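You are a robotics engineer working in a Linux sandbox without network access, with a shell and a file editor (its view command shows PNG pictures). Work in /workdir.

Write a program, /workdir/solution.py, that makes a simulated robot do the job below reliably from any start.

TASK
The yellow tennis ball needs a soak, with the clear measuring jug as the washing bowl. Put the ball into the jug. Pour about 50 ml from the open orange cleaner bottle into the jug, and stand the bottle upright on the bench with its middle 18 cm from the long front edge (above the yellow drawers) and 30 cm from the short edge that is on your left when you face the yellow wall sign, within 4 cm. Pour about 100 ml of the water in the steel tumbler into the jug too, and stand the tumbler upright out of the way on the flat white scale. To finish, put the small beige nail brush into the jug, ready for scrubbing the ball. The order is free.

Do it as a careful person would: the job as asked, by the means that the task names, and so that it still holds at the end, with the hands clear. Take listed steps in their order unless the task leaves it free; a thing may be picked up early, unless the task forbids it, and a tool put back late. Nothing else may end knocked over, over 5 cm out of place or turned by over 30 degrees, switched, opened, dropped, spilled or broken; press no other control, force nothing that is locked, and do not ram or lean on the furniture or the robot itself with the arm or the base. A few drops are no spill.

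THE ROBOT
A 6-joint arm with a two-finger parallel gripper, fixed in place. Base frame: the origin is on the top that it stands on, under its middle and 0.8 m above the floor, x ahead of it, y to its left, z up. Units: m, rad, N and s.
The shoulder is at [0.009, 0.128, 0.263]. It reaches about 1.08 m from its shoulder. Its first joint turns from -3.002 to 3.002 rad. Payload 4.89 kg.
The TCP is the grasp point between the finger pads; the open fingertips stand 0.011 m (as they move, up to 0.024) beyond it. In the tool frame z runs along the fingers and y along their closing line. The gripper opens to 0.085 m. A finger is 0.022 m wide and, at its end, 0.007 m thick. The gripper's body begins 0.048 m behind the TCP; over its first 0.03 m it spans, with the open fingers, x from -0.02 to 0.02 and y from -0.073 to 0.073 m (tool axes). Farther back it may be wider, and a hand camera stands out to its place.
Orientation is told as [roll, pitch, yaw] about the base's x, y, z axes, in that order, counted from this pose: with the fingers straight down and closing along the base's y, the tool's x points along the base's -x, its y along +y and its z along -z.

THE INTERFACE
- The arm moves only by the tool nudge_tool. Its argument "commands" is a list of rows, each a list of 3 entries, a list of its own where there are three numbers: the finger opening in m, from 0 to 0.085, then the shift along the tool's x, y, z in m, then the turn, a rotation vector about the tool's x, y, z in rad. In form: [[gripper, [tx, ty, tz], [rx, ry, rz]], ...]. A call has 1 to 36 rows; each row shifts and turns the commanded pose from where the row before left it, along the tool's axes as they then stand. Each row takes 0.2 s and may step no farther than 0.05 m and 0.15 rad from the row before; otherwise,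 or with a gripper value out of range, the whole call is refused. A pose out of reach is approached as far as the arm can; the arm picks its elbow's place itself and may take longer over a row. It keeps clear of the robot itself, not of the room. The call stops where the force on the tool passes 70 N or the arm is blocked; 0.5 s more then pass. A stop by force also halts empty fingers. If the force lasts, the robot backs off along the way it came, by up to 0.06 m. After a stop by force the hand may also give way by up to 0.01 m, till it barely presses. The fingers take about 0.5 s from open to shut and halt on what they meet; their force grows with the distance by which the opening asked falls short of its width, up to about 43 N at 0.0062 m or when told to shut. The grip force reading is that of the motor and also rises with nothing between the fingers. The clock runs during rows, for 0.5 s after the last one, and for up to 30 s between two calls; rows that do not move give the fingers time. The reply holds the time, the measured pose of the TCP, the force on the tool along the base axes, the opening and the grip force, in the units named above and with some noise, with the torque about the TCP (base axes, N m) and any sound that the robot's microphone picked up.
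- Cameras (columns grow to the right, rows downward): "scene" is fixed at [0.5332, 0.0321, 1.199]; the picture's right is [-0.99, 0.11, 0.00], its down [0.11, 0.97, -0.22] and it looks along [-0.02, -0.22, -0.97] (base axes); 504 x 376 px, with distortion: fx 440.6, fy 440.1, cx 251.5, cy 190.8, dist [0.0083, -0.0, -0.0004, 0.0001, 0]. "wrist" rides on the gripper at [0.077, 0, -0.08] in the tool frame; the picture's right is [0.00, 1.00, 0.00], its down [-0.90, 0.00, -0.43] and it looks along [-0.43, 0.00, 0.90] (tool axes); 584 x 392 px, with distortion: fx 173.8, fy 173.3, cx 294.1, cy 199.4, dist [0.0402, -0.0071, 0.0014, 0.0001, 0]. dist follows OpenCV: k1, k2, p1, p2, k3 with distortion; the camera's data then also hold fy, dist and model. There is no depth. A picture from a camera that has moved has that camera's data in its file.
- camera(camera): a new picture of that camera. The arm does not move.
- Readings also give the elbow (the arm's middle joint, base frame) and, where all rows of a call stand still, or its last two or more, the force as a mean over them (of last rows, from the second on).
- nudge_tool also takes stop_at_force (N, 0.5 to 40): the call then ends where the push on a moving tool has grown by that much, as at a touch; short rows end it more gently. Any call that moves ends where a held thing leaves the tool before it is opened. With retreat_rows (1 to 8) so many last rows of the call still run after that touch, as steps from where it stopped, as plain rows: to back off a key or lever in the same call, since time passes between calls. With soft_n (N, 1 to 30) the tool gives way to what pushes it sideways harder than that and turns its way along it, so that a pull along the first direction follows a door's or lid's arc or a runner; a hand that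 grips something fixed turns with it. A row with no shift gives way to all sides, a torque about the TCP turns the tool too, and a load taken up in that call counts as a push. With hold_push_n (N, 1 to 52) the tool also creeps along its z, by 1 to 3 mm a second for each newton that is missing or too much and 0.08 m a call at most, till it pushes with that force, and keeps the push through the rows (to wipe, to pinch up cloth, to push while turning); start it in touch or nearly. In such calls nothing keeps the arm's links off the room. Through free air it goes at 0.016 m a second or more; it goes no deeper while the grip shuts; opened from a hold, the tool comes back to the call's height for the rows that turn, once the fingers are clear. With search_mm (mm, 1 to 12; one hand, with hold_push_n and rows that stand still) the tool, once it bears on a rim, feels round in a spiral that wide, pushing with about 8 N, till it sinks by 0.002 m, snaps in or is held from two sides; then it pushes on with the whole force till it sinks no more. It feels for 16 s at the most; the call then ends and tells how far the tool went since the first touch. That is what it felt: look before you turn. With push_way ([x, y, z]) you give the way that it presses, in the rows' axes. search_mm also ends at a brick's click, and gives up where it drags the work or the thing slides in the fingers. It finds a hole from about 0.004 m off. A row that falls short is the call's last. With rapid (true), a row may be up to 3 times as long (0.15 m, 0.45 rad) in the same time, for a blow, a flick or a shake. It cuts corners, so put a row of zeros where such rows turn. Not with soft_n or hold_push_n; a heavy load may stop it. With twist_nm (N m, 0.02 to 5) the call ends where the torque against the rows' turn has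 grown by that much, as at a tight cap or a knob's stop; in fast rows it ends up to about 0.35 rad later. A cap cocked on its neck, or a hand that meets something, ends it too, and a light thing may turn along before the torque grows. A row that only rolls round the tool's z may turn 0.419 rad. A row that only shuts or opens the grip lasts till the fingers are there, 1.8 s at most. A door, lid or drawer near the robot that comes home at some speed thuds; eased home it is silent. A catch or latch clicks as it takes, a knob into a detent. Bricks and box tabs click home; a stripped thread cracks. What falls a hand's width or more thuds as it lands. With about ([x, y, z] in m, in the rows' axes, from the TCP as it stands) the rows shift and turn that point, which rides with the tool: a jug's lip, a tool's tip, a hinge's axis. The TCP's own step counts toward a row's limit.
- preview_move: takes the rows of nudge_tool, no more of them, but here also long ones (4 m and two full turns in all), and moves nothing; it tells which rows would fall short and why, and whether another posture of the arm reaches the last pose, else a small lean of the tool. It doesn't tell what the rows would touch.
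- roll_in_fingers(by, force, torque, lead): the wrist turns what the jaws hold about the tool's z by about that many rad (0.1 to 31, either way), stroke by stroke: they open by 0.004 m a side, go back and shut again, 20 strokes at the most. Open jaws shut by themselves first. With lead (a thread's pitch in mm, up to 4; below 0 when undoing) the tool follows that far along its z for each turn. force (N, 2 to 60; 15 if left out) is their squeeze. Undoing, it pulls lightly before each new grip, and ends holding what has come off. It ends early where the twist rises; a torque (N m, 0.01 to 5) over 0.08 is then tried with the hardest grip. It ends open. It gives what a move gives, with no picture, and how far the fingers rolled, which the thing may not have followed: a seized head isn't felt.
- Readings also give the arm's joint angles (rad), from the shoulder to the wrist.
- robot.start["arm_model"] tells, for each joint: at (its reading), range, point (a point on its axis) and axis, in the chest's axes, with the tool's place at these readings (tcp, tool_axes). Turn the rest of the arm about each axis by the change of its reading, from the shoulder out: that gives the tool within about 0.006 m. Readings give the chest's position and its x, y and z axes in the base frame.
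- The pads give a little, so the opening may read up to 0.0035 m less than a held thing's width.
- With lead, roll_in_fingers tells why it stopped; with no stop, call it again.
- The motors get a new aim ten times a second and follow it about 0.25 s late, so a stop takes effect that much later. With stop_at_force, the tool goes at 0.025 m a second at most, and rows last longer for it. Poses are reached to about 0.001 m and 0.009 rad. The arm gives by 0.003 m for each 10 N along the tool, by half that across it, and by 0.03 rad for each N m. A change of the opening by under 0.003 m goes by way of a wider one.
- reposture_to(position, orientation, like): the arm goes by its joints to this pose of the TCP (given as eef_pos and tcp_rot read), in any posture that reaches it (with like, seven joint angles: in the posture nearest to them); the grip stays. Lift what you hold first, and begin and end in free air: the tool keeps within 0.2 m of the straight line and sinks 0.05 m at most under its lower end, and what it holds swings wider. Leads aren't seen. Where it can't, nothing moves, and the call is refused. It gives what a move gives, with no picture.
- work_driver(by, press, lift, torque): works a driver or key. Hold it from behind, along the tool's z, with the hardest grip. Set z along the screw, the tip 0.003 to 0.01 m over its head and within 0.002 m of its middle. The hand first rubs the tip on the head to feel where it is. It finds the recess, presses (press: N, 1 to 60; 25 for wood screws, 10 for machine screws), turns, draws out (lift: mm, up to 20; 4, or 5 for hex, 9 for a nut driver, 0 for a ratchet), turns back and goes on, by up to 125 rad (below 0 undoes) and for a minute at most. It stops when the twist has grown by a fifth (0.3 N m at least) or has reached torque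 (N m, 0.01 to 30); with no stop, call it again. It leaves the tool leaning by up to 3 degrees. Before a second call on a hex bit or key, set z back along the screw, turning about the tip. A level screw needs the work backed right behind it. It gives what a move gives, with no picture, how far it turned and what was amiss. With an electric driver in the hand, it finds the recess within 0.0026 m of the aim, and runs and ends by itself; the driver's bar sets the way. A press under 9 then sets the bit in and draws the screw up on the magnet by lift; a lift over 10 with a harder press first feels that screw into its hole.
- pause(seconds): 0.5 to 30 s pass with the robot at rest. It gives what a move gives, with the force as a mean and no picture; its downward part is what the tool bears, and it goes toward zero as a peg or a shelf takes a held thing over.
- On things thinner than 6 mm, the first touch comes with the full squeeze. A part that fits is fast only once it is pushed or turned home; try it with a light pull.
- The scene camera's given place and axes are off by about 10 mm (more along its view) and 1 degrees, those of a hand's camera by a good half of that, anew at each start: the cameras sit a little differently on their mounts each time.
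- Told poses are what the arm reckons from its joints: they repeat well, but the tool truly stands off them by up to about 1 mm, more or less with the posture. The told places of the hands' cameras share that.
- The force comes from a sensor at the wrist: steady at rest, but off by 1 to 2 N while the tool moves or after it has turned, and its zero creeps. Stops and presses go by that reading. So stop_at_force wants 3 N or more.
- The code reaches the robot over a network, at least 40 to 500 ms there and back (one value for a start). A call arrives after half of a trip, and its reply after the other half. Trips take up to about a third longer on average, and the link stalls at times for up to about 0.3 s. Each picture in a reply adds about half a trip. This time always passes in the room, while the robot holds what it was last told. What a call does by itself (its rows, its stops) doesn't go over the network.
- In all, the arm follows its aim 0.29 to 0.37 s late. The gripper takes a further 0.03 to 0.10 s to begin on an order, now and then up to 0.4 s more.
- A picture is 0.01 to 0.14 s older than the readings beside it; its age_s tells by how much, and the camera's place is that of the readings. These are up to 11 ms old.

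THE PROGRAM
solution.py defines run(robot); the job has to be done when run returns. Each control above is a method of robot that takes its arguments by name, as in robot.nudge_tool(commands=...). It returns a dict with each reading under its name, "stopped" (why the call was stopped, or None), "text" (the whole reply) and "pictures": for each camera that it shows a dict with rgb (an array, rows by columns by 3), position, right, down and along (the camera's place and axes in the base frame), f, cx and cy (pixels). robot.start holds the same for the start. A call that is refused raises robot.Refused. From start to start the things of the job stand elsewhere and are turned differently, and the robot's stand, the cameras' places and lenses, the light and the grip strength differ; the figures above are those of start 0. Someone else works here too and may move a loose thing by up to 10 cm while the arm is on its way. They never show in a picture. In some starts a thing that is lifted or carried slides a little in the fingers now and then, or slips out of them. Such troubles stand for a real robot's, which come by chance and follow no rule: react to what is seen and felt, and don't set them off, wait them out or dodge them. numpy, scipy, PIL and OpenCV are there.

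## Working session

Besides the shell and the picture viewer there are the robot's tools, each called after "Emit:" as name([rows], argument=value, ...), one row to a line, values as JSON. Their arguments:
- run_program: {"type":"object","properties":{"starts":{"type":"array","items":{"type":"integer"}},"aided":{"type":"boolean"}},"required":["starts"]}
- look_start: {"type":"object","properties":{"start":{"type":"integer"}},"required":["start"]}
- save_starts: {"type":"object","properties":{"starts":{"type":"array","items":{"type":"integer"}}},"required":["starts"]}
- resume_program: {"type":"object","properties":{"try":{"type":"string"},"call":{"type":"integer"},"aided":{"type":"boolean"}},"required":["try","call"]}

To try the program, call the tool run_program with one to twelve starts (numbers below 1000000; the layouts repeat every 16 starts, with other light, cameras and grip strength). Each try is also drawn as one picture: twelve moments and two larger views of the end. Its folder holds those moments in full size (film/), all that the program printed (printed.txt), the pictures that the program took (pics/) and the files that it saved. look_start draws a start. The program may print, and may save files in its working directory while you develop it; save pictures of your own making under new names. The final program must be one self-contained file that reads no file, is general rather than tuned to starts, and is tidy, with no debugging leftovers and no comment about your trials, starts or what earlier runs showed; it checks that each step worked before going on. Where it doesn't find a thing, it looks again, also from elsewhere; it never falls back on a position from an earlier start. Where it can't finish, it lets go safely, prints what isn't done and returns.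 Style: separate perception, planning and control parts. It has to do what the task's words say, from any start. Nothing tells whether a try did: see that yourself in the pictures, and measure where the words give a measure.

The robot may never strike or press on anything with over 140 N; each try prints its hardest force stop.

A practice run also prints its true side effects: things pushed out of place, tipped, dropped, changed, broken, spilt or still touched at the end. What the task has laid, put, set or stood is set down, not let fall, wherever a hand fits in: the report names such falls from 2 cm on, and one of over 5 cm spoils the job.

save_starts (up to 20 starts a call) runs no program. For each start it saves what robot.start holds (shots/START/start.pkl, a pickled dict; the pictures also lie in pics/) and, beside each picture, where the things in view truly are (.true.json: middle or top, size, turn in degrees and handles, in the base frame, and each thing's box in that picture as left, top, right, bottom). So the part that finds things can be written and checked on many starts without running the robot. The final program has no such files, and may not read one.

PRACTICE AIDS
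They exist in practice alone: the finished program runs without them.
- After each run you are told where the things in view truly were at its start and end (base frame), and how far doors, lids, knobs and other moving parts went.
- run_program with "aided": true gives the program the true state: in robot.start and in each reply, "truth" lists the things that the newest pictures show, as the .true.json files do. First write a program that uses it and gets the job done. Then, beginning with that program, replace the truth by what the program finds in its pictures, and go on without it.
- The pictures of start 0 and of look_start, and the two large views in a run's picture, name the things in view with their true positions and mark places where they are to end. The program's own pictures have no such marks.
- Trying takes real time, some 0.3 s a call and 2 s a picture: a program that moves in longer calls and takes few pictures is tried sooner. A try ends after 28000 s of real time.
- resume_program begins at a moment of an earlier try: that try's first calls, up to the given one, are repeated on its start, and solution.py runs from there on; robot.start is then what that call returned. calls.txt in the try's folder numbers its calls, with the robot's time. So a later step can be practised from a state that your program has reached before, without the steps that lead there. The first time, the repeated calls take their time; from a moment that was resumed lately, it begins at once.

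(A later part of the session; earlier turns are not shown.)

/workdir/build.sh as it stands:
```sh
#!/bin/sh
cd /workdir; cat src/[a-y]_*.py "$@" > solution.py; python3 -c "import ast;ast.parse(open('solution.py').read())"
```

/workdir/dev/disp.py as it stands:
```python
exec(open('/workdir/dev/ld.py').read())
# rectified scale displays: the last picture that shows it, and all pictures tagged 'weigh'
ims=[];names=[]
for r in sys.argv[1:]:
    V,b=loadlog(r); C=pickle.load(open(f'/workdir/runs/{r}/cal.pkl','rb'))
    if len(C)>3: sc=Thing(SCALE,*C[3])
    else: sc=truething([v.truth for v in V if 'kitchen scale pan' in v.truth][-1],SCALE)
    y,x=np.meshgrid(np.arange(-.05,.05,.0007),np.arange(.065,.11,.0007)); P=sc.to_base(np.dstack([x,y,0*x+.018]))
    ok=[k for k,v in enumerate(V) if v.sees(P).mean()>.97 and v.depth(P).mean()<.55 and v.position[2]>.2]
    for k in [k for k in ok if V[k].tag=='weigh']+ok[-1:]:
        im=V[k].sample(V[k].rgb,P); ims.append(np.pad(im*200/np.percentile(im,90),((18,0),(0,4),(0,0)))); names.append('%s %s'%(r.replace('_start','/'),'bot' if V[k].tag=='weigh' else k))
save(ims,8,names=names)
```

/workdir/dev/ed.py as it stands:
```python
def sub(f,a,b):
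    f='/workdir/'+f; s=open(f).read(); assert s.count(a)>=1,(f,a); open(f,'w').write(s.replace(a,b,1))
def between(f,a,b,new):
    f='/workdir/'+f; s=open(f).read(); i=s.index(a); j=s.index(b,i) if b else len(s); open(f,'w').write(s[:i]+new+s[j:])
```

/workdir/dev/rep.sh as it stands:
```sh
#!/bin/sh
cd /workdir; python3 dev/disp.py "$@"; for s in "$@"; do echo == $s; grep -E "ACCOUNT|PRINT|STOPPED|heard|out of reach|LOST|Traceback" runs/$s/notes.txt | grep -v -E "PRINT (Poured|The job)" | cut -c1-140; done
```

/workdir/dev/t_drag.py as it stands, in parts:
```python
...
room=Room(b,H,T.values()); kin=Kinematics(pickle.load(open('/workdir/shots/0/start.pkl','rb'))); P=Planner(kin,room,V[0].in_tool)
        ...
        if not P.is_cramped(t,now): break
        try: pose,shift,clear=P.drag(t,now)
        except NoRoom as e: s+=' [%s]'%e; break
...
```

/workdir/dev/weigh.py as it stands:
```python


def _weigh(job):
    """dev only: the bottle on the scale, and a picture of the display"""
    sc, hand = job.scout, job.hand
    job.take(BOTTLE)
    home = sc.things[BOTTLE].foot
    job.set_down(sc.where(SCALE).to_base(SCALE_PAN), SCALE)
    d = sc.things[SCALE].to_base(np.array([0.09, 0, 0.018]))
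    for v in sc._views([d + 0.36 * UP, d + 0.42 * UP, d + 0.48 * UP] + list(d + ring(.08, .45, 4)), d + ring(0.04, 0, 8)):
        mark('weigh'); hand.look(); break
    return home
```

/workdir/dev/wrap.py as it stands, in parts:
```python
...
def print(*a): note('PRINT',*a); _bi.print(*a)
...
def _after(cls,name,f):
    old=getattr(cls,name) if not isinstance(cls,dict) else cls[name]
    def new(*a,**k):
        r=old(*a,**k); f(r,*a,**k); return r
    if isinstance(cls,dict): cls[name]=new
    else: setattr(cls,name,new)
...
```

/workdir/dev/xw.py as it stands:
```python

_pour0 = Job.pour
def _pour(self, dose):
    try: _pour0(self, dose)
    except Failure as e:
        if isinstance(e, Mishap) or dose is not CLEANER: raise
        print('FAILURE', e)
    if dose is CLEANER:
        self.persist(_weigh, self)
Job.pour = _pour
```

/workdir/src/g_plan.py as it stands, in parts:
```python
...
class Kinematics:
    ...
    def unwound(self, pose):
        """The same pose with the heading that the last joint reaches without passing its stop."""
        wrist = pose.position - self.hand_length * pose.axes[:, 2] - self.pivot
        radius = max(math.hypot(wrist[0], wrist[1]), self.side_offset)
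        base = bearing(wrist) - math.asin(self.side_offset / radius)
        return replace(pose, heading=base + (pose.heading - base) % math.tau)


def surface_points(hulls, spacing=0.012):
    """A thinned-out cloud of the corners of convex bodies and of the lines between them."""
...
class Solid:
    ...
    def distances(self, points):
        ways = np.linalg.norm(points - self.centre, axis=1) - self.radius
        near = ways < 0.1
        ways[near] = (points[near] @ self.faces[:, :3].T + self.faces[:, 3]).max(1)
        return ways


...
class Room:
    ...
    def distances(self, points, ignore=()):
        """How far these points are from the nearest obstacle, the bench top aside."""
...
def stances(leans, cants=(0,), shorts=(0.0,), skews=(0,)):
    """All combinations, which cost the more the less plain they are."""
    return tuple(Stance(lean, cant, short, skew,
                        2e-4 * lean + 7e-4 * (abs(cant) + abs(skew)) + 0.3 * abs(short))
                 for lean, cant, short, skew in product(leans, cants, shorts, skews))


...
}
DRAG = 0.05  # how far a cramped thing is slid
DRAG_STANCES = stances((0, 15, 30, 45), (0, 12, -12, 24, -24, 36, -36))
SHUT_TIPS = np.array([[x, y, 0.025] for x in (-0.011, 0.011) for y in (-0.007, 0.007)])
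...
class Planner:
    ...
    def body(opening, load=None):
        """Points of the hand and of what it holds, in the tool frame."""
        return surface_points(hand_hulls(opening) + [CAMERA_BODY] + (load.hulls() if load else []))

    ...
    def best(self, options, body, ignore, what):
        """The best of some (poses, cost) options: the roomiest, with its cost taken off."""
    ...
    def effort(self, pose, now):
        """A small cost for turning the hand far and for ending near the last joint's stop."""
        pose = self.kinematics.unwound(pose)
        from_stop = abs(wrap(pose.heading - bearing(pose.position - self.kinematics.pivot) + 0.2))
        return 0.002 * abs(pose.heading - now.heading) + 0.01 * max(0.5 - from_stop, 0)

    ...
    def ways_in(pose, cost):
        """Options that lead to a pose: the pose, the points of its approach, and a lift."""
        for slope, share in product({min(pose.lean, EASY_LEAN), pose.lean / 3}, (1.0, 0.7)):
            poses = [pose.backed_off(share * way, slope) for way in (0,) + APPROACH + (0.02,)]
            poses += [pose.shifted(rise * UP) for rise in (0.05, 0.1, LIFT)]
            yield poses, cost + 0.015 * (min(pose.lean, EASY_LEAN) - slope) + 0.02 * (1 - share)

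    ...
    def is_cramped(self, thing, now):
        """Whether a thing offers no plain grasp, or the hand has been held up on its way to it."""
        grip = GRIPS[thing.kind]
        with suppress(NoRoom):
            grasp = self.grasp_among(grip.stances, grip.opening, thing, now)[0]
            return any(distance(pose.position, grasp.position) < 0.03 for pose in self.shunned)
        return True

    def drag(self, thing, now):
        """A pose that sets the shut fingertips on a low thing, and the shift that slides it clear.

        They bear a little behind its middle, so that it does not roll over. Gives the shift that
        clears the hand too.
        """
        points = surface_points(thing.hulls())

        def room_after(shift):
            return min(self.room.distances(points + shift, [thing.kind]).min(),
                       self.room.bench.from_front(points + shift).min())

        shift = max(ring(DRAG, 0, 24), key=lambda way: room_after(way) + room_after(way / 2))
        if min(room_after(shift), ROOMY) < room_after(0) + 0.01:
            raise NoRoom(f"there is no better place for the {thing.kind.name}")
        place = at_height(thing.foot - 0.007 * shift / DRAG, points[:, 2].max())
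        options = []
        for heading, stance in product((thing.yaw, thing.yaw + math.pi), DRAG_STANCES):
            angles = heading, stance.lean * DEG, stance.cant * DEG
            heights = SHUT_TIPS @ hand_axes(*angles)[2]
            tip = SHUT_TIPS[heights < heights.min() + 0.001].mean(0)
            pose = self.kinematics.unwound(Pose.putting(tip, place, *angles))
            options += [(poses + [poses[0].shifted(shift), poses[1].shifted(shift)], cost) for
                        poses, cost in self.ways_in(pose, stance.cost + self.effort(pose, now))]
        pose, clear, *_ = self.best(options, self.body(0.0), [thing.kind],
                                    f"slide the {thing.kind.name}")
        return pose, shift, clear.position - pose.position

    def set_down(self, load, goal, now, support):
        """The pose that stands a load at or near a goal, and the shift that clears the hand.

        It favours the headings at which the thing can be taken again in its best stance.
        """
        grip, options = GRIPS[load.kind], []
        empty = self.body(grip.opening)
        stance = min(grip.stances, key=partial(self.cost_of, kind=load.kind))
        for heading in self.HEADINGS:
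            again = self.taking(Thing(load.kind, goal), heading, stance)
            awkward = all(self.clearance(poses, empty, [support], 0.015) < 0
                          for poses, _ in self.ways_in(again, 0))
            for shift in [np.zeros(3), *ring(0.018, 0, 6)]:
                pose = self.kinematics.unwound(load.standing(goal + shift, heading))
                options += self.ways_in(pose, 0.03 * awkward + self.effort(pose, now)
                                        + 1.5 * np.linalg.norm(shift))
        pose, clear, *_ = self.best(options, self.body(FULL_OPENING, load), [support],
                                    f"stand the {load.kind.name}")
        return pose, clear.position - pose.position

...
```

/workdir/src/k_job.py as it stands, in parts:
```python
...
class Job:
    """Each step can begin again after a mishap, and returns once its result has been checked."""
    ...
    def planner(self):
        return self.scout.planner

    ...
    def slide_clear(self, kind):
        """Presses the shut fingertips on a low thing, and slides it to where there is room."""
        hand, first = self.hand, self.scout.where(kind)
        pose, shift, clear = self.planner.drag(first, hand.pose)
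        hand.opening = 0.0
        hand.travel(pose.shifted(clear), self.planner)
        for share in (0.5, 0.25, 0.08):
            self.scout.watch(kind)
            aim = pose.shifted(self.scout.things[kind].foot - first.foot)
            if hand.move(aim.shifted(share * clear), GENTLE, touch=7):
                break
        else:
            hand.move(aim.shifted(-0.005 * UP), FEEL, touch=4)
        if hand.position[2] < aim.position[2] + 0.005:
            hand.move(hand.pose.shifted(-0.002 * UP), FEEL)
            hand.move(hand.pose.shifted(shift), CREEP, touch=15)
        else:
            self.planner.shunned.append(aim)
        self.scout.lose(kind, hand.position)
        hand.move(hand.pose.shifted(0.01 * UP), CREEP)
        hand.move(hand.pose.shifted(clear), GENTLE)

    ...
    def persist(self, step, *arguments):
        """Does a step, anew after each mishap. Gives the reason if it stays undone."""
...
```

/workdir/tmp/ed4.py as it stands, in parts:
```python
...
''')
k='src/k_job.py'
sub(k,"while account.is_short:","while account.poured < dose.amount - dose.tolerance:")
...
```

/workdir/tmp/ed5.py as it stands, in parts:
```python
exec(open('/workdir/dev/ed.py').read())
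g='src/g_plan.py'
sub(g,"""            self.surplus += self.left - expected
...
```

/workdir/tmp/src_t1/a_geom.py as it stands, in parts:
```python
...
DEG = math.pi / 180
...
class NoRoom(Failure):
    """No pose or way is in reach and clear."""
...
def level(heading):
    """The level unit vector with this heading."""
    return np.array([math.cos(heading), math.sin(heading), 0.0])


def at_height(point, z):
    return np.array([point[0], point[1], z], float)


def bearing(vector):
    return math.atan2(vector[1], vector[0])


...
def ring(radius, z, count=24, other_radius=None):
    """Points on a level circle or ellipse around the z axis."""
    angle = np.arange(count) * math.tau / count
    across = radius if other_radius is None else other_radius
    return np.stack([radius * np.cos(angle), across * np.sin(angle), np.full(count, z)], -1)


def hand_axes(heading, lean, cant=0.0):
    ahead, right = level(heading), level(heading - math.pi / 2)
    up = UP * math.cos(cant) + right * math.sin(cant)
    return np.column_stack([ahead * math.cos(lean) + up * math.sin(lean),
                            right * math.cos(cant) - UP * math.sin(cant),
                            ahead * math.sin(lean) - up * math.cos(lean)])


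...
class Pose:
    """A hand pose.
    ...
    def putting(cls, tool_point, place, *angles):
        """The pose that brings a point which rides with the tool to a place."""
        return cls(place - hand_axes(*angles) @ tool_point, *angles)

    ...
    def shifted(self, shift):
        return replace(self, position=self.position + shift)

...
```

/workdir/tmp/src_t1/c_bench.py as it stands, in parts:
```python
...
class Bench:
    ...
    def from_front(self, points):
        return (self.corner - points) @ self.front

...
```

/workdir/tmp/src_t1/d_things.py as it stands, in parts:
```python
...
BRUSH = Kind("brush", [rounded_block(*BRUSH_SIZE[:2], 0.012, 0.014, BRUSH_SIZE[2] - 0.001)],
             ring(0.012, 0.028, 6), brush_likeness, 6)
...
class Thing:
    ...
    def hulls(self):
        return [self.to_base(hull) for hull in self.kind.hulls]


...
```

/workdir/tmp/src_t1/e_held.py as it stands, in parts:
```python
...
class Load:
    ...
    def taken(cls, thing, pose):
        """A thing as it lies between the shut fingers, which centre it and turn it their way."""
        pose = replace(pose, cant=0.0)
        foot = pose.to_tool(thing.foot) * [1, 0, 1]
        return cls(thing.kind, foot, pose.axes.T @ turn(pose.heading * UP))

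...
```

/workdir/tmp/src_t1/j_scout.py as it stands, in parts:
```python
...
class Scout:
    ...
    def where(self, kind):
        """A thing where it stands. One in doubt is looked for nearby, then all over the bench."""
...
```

```bash
cd /workdir && python3 - <<'E'
exec(open('dev/ed.py').read())
between('src/g_plan.py','    def drag(self, thing, now):','    def set_down(self, load','''    def way_out(self, thing, now):
        """A short and free shift along the bench to where a cramped thing can be taken."""
        points = surface_points(thing.hulls())

        def rooms(shift):
            return [min(self.room.distances(moved, [thing.kind]).min(),
                        self.room.bench.from_front(moved).min())
                    for moved in np.linspace(points, points + shift, 6)]

        for way in (0.05, 0.1):
            for shift in sorted(ring(way, 0, 12), key=lambda shift: -sum(rooms(shift))):
                before, *after = rooms(shift)
                if (min(after) > min(before, 0.01)
                        and not self.is_cramped(replace(thing, foot=thing.foot + shift), now)):
                    return shift
        raise NoRoom(f"there is no better place for the {thing.kind.name}")

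    def slide(self, thing, shift, now):
        """The pose that sets the shut fingertips on a low thing, and the shift that clears them.

        They bear a little behind its middle, so that it does not roll over as it is slid.
        """
        place = at_height(thing.foot - 0.007 * level(bearing(shift)), thing.hulls()[0][:, 2].max())
        options = []
        for heading, stance in product(thing.yaw + self.HEADINGS[::3], SLIDE_STANCES):
            angles = heading, stance.lean * DEG, stance.cant * DEG
            heights = SHUT_TIPS @ hand_axes(*angles)[2]
            tip = SHUT_TIPS[heights < heights.min() + 0.001].mean(0)
            pose = self.kinematics.unwound(Pose.putting(tip, place, *angles))
            options += [(poses + [poses[0].shifted(shift), poses[1].shifted(shift)], cost) for
                        poses, cost in self.ways_in(pose, stance.cost + self.effort(pose, now))]
        pose, clear, *_ = self.best(options, self.body(0.0), [thing.kind],
                                    f"slide the {thing.kind.name}")
        return pose, clear.position - pose.position

''')
sub('src/g_plan.py','''DRAG = 0.05  # how far a cramped thing is slid
DRAG_STANCES = stances((0, 15, 30, 45), (0, 12, -12, 24, -24, 36, -36))''','''SLIDE_STANCES = stances((0, 15, 30, 45, 58), (0, 18, -18, 36, -36))''')
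sub('src/k_job.py','''        pose, shift, clear = self.planner.drag(first, hand.pose)
''','''        shift = self.planner.way_out(first, hand.pose)
        pose, clear = self.planner.slide(first, shift, hand.pose)
''')
sub('dev/t_drag.py','pose,shift,clear=P.drag(t,now)','shift=P.way_out(t,now); pose,clear=P.slide(t,shift,now)')
E
awk 'length>100' src/*.py; python3 dev/t_drag.py 049_start147 "[(.485,-.125,10),(.52,-.125,0),(.52,-.13,0),(.17,0,90),(.2,0,90),(.17,0.06,70),(.2,-.1,40),(.69,-.035,90),(.3,-.14,0),(.88,-.04,90),(.52,-.26,0),(.6,-.5,0)]"
```

```text
0.485 -0.125 10: drag [220.  45.   0.] by [ 0. 50.] room 0; grasp [190.   0.  24.] o56 room 28 2s
0.520 -0.125 0: drag [270.  45.   0.] by [ 0. 50.] room 1; grasp [180.   0.  24.] o56 room 29 2s
0.520 -0.130 0: drag [210.  30.   0.] by [ 0. 50.] room -5; grasp [180.   0.  24.] o56 room 24 3s
0.170 0.000 90: [there is no room to slide the brush] FAIL 1s
0.200 0.000 90: drag [180.  58.   0.] by [50.  0.] room 27; grasp [270.  58. -12.] o56 room 41 1s
0.170 0.060 70: drag [280.  30. -36.] by [ 43. -25.] room 15; grasp [250.  45.   0.] o56 room 32 1s
0.200 -0.100 40: grasp [220.  58.   0.] o56 room 20 0s
0.690 -0.035 90: drag [330.  58.   0.] by [-50.   0.] room 8; grasp [ 90.   0. -24.] o56 room 30 3s
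0.300 -0.140 0: drag [210.  58.   0.] by [ 0. 50.] room -4; grasp [180.  15.  12.] o56 room 15 2s
0.880 -0.040 90: grasp [ 90.  45. -12.] o56 room 7 1s
0.520 -0.260 0: grasp [180.   0.   0.] o56 room 2 1s
0.600 -0.500 0: grasp [180.   0.   0.] o56 room 33 0s
```

```bash
cd /workdir && cat > dev/x16.py <<'E'


def run(robot):
    job = Job(robot); hand = job.hand; scout = job.scout
    job.persist(scout.survey)
    b = scout.where(BRUSH); P = job.planner
    into = -scout.bench.front
    pts = surface_points(b.hulls())
    if scout.bench.from_front(b.foot + 0.1 * into) < scout.bench.from_front(b.foot): into = -into
    way = next((w for w in np.arange(0.005, .08, .002) if P.room.distances(pts + w * into, [BRUSH]).min() < -0.004), .08)
    print('push', way)
    P.way_out = lambda t, now: way * into
    print(job.persist(job.slide_clear, BRUSH))
    del P.way_out
    _after(Planner, 'slide', lambda r, s, t, sh, now: print('slide', (t.foot * 1e3).round(), (sh * 1e3).round(), (r[0].angles / DEG).round()))
    print(job.persist(job.put_in_jug, BRUSH))
E
./build.sh dev/x16.py dev/wrap.py
```

```text
(no output)
```

Emit:
run_program(starts=[147,146])

```text
start 147: the program ran to its end; ended at 282 s after 127 calls; force stops 0; side effects: none; picture: runs/053_start147/film.png
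truly, at the start (base frame, m): tennis ball middle [0.524, 0.03, 0.033], turned -57.0 degrees; measuring jug middle [0.768, -0.033, 0.073], turned -94.0 degrees; cleaner bottle middle [0.611, -0.071, 0.124], turned 12.0 degrees; cleaning bench top top [0.58, -0.24, 0.0], turned 90.0 degrees; steel tumbler middle [0.282, 0.054, 0.053], turned 116.0 degrees; kitchen scale pan top [0.4, -0.518, 0.018], turned -180.0 degrees; nail brush middle [0.477, -0.103, 0.017], turned 6.0 degrees; short five kilo dumbbell middle [0.52, -0.26, 0.073], turned -180.0 degrees; short two and a half kilo dumbbell middle [0.28, -0.26, 0.059], turned -180.0 degrees
truly, at the end (base frame, m): tennis ball middle [0.524, 0.03, 0.033], turned -57.0 degrees; measuring jug middle [0.768, -0.033, 0.073], turned -94.0 degrees; cleaner bottle middle [0.611, -0.071, 0.124], turned 12.0 degrees; cleaning bench top top [0.58, -0.24, 0.0], turned 90.0 degrees; steel tumbler middle [0.282, 0.054, 0.053], turned 116.0 degrees; kitchen scale pan top [0.4, -0.518, 0.018], turned -180.0 degrees; nail brush middle [0.77, -0.016, 0.021], turned -16.0 degrees; drawn wet wipe middle [0.743, -0.226, 0.013], its own corners [[0.76, -0.233, 0.0], [0.734, -0.197, 0.001], [0.758, -0.276, 0.002], [0.797, -0.239, 0.0]], 19% lying open
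truly, parts that move: kitchen scale tare button slides from 0 (shut) to 2 (open) mm: -0 at the start, -0 to -0 on the way, -0 at the end; dial turns from 0 (shut) to 355 (open) degrees: 0 at the start, 0 to 0 on the way, 0 at the end; bench wipes pack lid turns from 0 (shut) to 150 (open) degrees: -0 at the start, -0 to -0 on the way, -0 at the end; spray bottle trigger turns from 0 (shut) to 20 (open) degrees: -0 at the start, -0 to -0 on the way, -0 at the end
push 0.033
None
slide [ 477. -133.    0.] [ 0. 50.  0.] [275.  45.   0.]
Trying again, since the brush slipped out of the fingers.
None

start 146: the program ran to its end; ended at 198 s after 99 calls; force stops 0; side effects: none; picture: runs/053_start146/film.png
truly, at the start (base frame, m): tennis ball middle [0.576, 0.041, 0.033], turned -76.0 degrees; measuring jug middle [0.72, -0.035, 0.073], turned 90.0 degrees; cleaner bottle middle [0.544, -0.066, 0.124], turned 35.0 degrees; cleaning bench top top [0.53, -0.24, 0.0], turned 90.0 degrees; steel tumbler middle [0.371, 0.016, 0.053], turned -174.0 degrees; kitchen scale pan top [0.35, -0.518, 0.018], turned -180.0 degrees; nail brush middle [0.422, -0.098, 0.017], turned 20.0 degrees
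truly, at the end (base frame, m): tennis ball middle [0.576, 0.041, 0.033], turned -76.0 degrees; measuring jug middle [0.722, -0.033, 0.073], turned 90.0 degrees; cleaner bottle middle [0.544, -0.066, 0.124], turned 35.0 degrees; cleaning bench top top [0.53, -0.24, 0.0], turned 90.0 degrees; steel tumbler middle [0.369, 0.02, 0.053], turned -174.0 degrees; kitchen scale pan top [0.35, -0.518, 0.018], turned -180.0 degrees; nail brush middle [0.722, -0.048, 0.021], turned 21.0 degrees; drawn wet wipe middle [0.693, -0.226, 0.013], its own corners [[0.71, -0.233, 0.0], [0.684, -0.197, 0.001], [0.708, -0.276, 0.002], [0.747, -0.239, 0.0]], 19% lying open
truly, parts that move: kitchen scale tare button slides from 0 (shut) to 2 (open) mm: -0 at the start, -0 to -0 on the way, -0 at the end; spray bottle trigger turns from 0 (shut) to 20 (open) degrees: -0 at the start, -0 to -0 on the way, -0 at the end
push 0.041
None
slide [ 424. -129.    0.] [-25.  43.   0.] [285.  30.   0.]
None
```

```bash
cd /workdir && ./build.sh; for s in 147 146; do grep -v "watch\|found [jstb][uceo]" runs/053_start$s/notes.txt | cut -c1-170; done
```

```text
 48.2 c23 #11 found ball [523.   31.5] 0 0.652 11
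 48.2 c23 #11 found brush [ 476.9 -102.2] 6.34 0.611 11
 48.2 c23 #11 PRINT push 0.033
 78.7 c31 #14 touch stopped in row 12: the force on the tool changed by as much as was ask [474.2 -82.7  58.5] [0.6 0.1 0.7]
 92.4 c35 #14 PRINT None
 96.0 c38 #16 area brush_likeness 0
112.0 c49 #22 found brush [ 476.6 -132.9] 5.47 0.699 5
112.0 c49 #22 PRINT slide [ 477. -133.    0.] [ 0. 50.  0.] [275.  45.   0.]
134.6 c57 #25 touch stopped in row 13: the force on the tool changed by as much as was ask [ 474.3 -127.1   58.3] [0.2 0.1 0.5]
165.3 c72 #31 found brush [475.5 -82.4] 5.25 0.718 5
165.3 c72 #31 grasp brush [185.2   0.   24. ] [ 0.   0.  36.8]
186.7 c82 #35 width 0.0387 24.1
186.7 c82 #35 track lean 0.0 tilt 23.7 [ 0.   0.  36.8] None 
189.8 c83 #35 STOPPED stopped in row 12: the held thing left the tool; the commanded pose is [475.9 -82.3  54.7] [ 0.2 -0.4 -0.3]
191.6 c84 #35 PRINT Trying again, since the brush slipped out of the fingers.
206.8 c90 #37 area brush_likeness 0
222.6 c101 #43 found brush [ 478.7 -111.5] 4.71 0.72 5
222.6 c101 #43 grasp brush [184.7   0.   24. ] [-19.9  -1.6  36.8]
244.6 c111 #47 width 0.0387 24
244.6 c111 #47 track lean 0.0 tilt 24.1 [20.  -0.  36.8] None 
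281.9 c127 #51 area brush_likeness 29.1
281.9 c127 #51 PRINT None
281.9 c127 #51 cpu 21.7
 40.7 c23 #11 found ball [576.1  41.4] 0 0.622 11
 40.7 c23 #11 found brush [422.2 -98.2] 20.4 0.623 11
 40.7 c23 #11 PRINT push 0.041
 67.6 c31 #14 touch stopped in row 13: the force on the tool changed by as much as was ask [421.8 -85.   60.2] [ 0.3 -0.8  0.5]
 73.7 c33 #14 touch stopped in row 19: the force on the tool changed by as much as was ask [ 423.2 -118.2   60.1] [ 0.5 -0.5  0.5]
 80.6 c35 #14 PRINT None
 83.9 c38 #16 area brush_likeness 0
 96.9 c49 #22 found brush [ 424.3 -128.5] 15 0.695 5
 96.9 c49 #22 PRINT slide [ 424. -129.    0.] [-25.  43.   0.] [285.  30.   0.]
116.4 c57 #25 touch stopped in row 13: the force on the tool changed by as much as was ask [ 425.6 -129.6   60.1] [ 0.2 -0.2  0.4]
122.5 c59 #25 touch stopped in row 19: the force on the tool changed by as much as was ask [407.5 -96.1  60. ] [0.3 0.1 0.2]
144.4 c72 #31 found brush [405.1 -94.1] 15.5 0.715 5
144.4 c72 #31 grasp brush [195.5  15.   24. ] [19.3  5.3 36.8]
164.9 c83 #35 width 0.0387 33.3
164.9 c83 #35 track lean 15.0 tilt 24.0 [-20.   -0.   36.8] None 
197.8 c99 #39 area brush_likeness 29.8
197.8 c99 #39 PRINT None
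197.8 c99 #39 cpu 18.4
```

```bash
cd /workdir && ./build.sh dev/weigh.py dev/xw.py dev/wrap.py
```

```text
(no output)
```

Emit:
run_program(starts=[139,147])

```text
start 139: the program ran to its end; ended at 1042 s after 560 calls; force stops 0; side effects: none; picture: runs/054_start139/film.png
truly, at the start (base frame, m): tennis ball middle [0.782, 0.11, 0.033], turned 16.0 degrees; measuring jug middle [0.771, -0.055, 0.073], turned 32.0 degrees; cleaner bottle middle [0.585, -0.08, 0.124], turned 104.0 degrees; cleaning bench top top [0.58, -0.24, 0.0], turned 90.0 degrees; steel tumbler middle [0.375, 0.047, 0.053], turned 173.0 degrees; kitchen scale pan top [0.4, -0.518, 0.018], turned -180.0 degrees; nail brush middle [0.601, 0.063, 0.017], turned 174.0 degrees; short five kilo dumbbell middle [0.52, -0.26, 0.073], turned -180.0 degrees
truly, at the end (base frame, m): tennis ball middle [0.759, -0.061, 0.037], turned 16.0 degrees; measuring jug middle [0.771, -0.055, 0.073], turned 32.0 degrees; cleaner bottle middle [0.973, -0.044, 0.124], turned 60.0 degrees; cleaning bench top top [0.58, -0.24, 0.0], turned 90.0 degrees; steel tumbler middle [0.401, -0.514, 0.071], turned -8.0 degrees; kitchen scale pan top [0.4, -0.518, 0.018], turned -180.0 degrees; nail brush middle [0.755, -0.062, 0.087], turned 170.0 degrees; kitchen scale tare button middle [0.345, -0.414, 0.019], slid to -0.0 (shut 0.0, open 0.002); kitchen scale middle [0.4, -0.5, 0.009], turned -180.0 degrees; short two and a half kilo dumbbell middle [0.28, -0.26, 0.059], turned -180.0 degrees; dial middle [0.08, -0.53, 0.048], turned to 0.0 degrees (shut 0.0, open 355.0); short five kilo dumbbell middle [0.52, -0.26, 0.073], turned -180.0 degrees; kitchen timer middle [0.08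, -0.53, 0.017], turned -180.0 degrees
truly, parts that move: kitchen scale tare button slides from 0 (shut) to 2 (open) mm: -0 at the start, -0 to -0 on the way, -0 at the end; bench wipes pack lid turns from 0 (shut) to 150 (open) degrees: -0 at the start, -0 to -0 on the way, -0 at the end; dial turns from 0 (shut) to 355 (open) degrees: 0 at the start, 0 to 0 on the way, 0 at the end; spray bottle trigger turns from 0 (shut) to 20 (open) degrees: -0 at the start, -0 to -0 on the way, -0 at the end
Trying again, since the cleaner does not show in the bottle.
Trying again, since the jug does not show where it was.
Trying again, since the bottle has slid in the fingers.
Trying again, since the cleaner does not show in the bottle.
Poured about 49 ml of cleaner, as reckoned from the tilt alone.
Poured about 93 ml of water, as gauged.
The job is done.

start 147: the program ran to its end; ended at 1139 s after 530 calls; force stops 0; side effects: none; picture: runs/054_start147/film.png
truly, at the start (base frame, m): tennis ball middle [0.524, 0.03, 0.033], turned -57.0 degrees; measuring jug middle [0.768, -0.033, 0.073], turned -94.0 degrees; cleaner bottle middle [0.611, -0.071, 0.124], turned 12.0 degrees; cleaning bench top top [0.58, -0.24, 0.0], turned 90.0 degrees; steel tumbler middle [0.282, 0.054, 0.053], turned 116.0 degrees; kitchen scale pan top [0.4, -0.518, 0.018], turned -180.0 degrees; nail brush middle [0.477, -0.103, 0.017], turned 6.0 degrees; short five kilo dumbbell middle [0.52, -0.26, 0.073], turned -180.0 degrees; short two and a half kilo dumbbell middle [0.28, -0.26, 0.059], turned -180.0 degrees
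truly, at the end (base frame, m): tennis ball middle [0.773, -0.034, 0.037], turned -54.0 degrees; measuring jug middle [0.768, -0.033, 0.073], turned -94.0 degrees; cleaner bottle middle [0.979, -0.042, 0.124], turned 66.0 degrees; cleaning bench top top [0.58, -0.24, 0.0], turned 90.0 degrees; steel tumbler middle [0.4, -0.514, 0.071], turned -134.0 degrees; kitchen scale pan top [0.4, -0.518, 0.018], turned -180.0 degrees; nail brush middle [0.768, -0.012, 0.081], turned 12.0 degrees; kitchen scale tare button middle [0.345, -0.414, 0.019], slid to -0.0 (shut 0.0, open 0.002); kitchen scale middle [0.4, -0.5, 0.009], turned -180.0 degrees; short two and a half kilo dumbbell middle [0.28, -0.26, 0.059], turned -180.0 degrees; short five kilo dumbbell middle [0.52, -0.26, 0.073], turned -180.0 degrees; dial middle [0.08, -0.53, 0.048], turned to 0.0 degrees (shut 0.0, open 355.0)
truly, parts that move: kitchen scale tare button slides from 0 (shut) to 2 (open) mm: -0 at the start, -0 to -0 on the way, -0 at the end; dial turns from 0 (shut) to 355 (open) degrees: 0 at the start, 0 to 0 on the way, 0 at the end; bench wipes pack lid turns from 0 (shut) to 150 (open) degrees: -0 at the start, -0 to -0 on the way, -0 at the end; spray bottle trigger turns from 0 (shut) to 20 (open) degrees: -0 at the start, -0 to -0 on the way, -0 at the end
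Trying again, since the cleaner cannot be gauged.
Trying again, since the cleaner does not show in the bottle.
Trying again, since the bottle has slid in the fingers.
Poured about 49 ml of cleaner, as gauged.
Trying again, since the arm fell short.
Poured about 96 ml of water, as gauged.
The job is done.
```

```bash
cd /workdir && ./build.sh; dev/rep.sh 054_start139 054_start147
```

```text
== 054_start139
118.7 c61 #27 PRINT Trying again, since the cleaner does not show in the bottle.
206.7 c102 #40 PRINT Trying again, since the jug does not show where it was.
284.9 c136 #57 PRINT Trying again, since the bottle has slid in the fingers.
380.0 c186 #76 PRINT Trying again, since the cleaner does not show in the bottle.
462.2 c236 #95 ACCOUNT cleaner [] full 386 left 386
526.0 c277 #114 ACCOUNT cleaner [] tilt 93.57 left 366 surplus 0 poured 20
589.8 c318 #133 ACCOUNT cleaner [] tilt 94.07 left 347 surplus 0 poured 39.2
653.7 c359 #152 ACCOUNT cleaner [] tilt 94.16 left 337 surplus 0 poured 48.6
811.2 c437 #180 ACCOUNT water [153.7 153.5 151.8] full 154 left 154
837.6 c453 #187 ACCOUNT water [77.2 77.7 77.7] tilt 65.83 left 77.7 surplus -4.01 poured 75.9
864.5 c469 #194 ACCOUNT water [72.6 73.  73.3] tilt 66.80 left 72.8 surplus -3.34 poured 80.8
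891.7 c485 #201 ACCOUNT water [60.4 60.2 61.2] tilt 69.46 left 60.3 surplus -1.24 poured 93.3
== 054_start147
128.1 c59 #27 ACCOUNT cleaner [383.3 383.8 379.1 381.4 384.1] full 384 left 384
184.9 c87 #40 ACCOUNT cleaner [357.  355.  359.2] tilt 93.92 left 358 surplus -13.4 poured 25.4
260.2 c128 #59 ACCOUNT cleaner [] tilt 94.00 left 341 surplus -13.4 poured 42.7
271.4 c130 #59 PRINT Trying again, since the cleaner cannot be gauged.
395.0 c184 #78 PRINT Trying again, since the cleaner does not show in the bottle.
456.7 c213 #87 PRINT Trying again, since the bottle has slid in the fingers.
548.8 c261 #106 ACCOUNT cleaner [340.3 346.8 345.5 344.1 345.1] full 384 left 345
605.5 c289 #119 ACCOUNT cleaner [343.4 334.7 339.7 342.9 344.9] tilt 93.49 left 341 surplus -7.22 poured 42.2
662.2 c317 #132 ACCOUNT cleaner [333.8 332.5 333.1 335.3 338.5] tilt 93.25 left 335 surplus -16.3 poured 49
730.0 c346 #142 out of reach, approached as far as the arm can: row 4 (row 4: the arm would meet the robot's body; short by 0.008 m and 0.01
738.0 c349 #142 PRINT Trying again, since the arm fell short.
868.4 c407 #164 ACCOUNT water [156.4 151.2 150.1] full 153 left 153
899.7 c423 #171 ACCOUNT water [88.  87.4 87. ] tilt 64.15 left 87.7 surplus -3.79 poured 65.4
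931.6 c439 #178 ACCOUNT water [66.  65.9 66.4] tilt 68.65 left 65.9 surplus 0.0417 poured 87.2
964.1 c455 #185 ACCOUNT water [57.3 57.6 57.4] tilt 69.81 left 57.5 surplus -2.2 poured 95.6
1058.2 c493 #198 heard: thud
```

View /workdir/tmp/a.png

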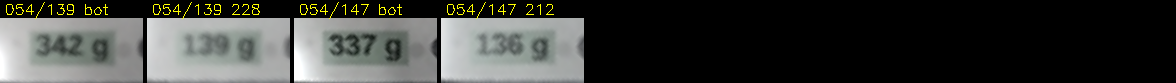

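```bash
cd /workdir && cp solution.py tmp/before_build.py && ./build.sh && cmp solution.py tmp/before_build.py && echo same && wc -l solution.py && python3 -m py_compile solution.py && grep -n -i -E "truth|open\(|pickle|imwrite|np\.save|start [0-9]" solution.py | head; python3 -m pyflakes solution.py 2>&1 | head
```

```text
same
2317 solution.py
python3.13: No module named pyflakes
```

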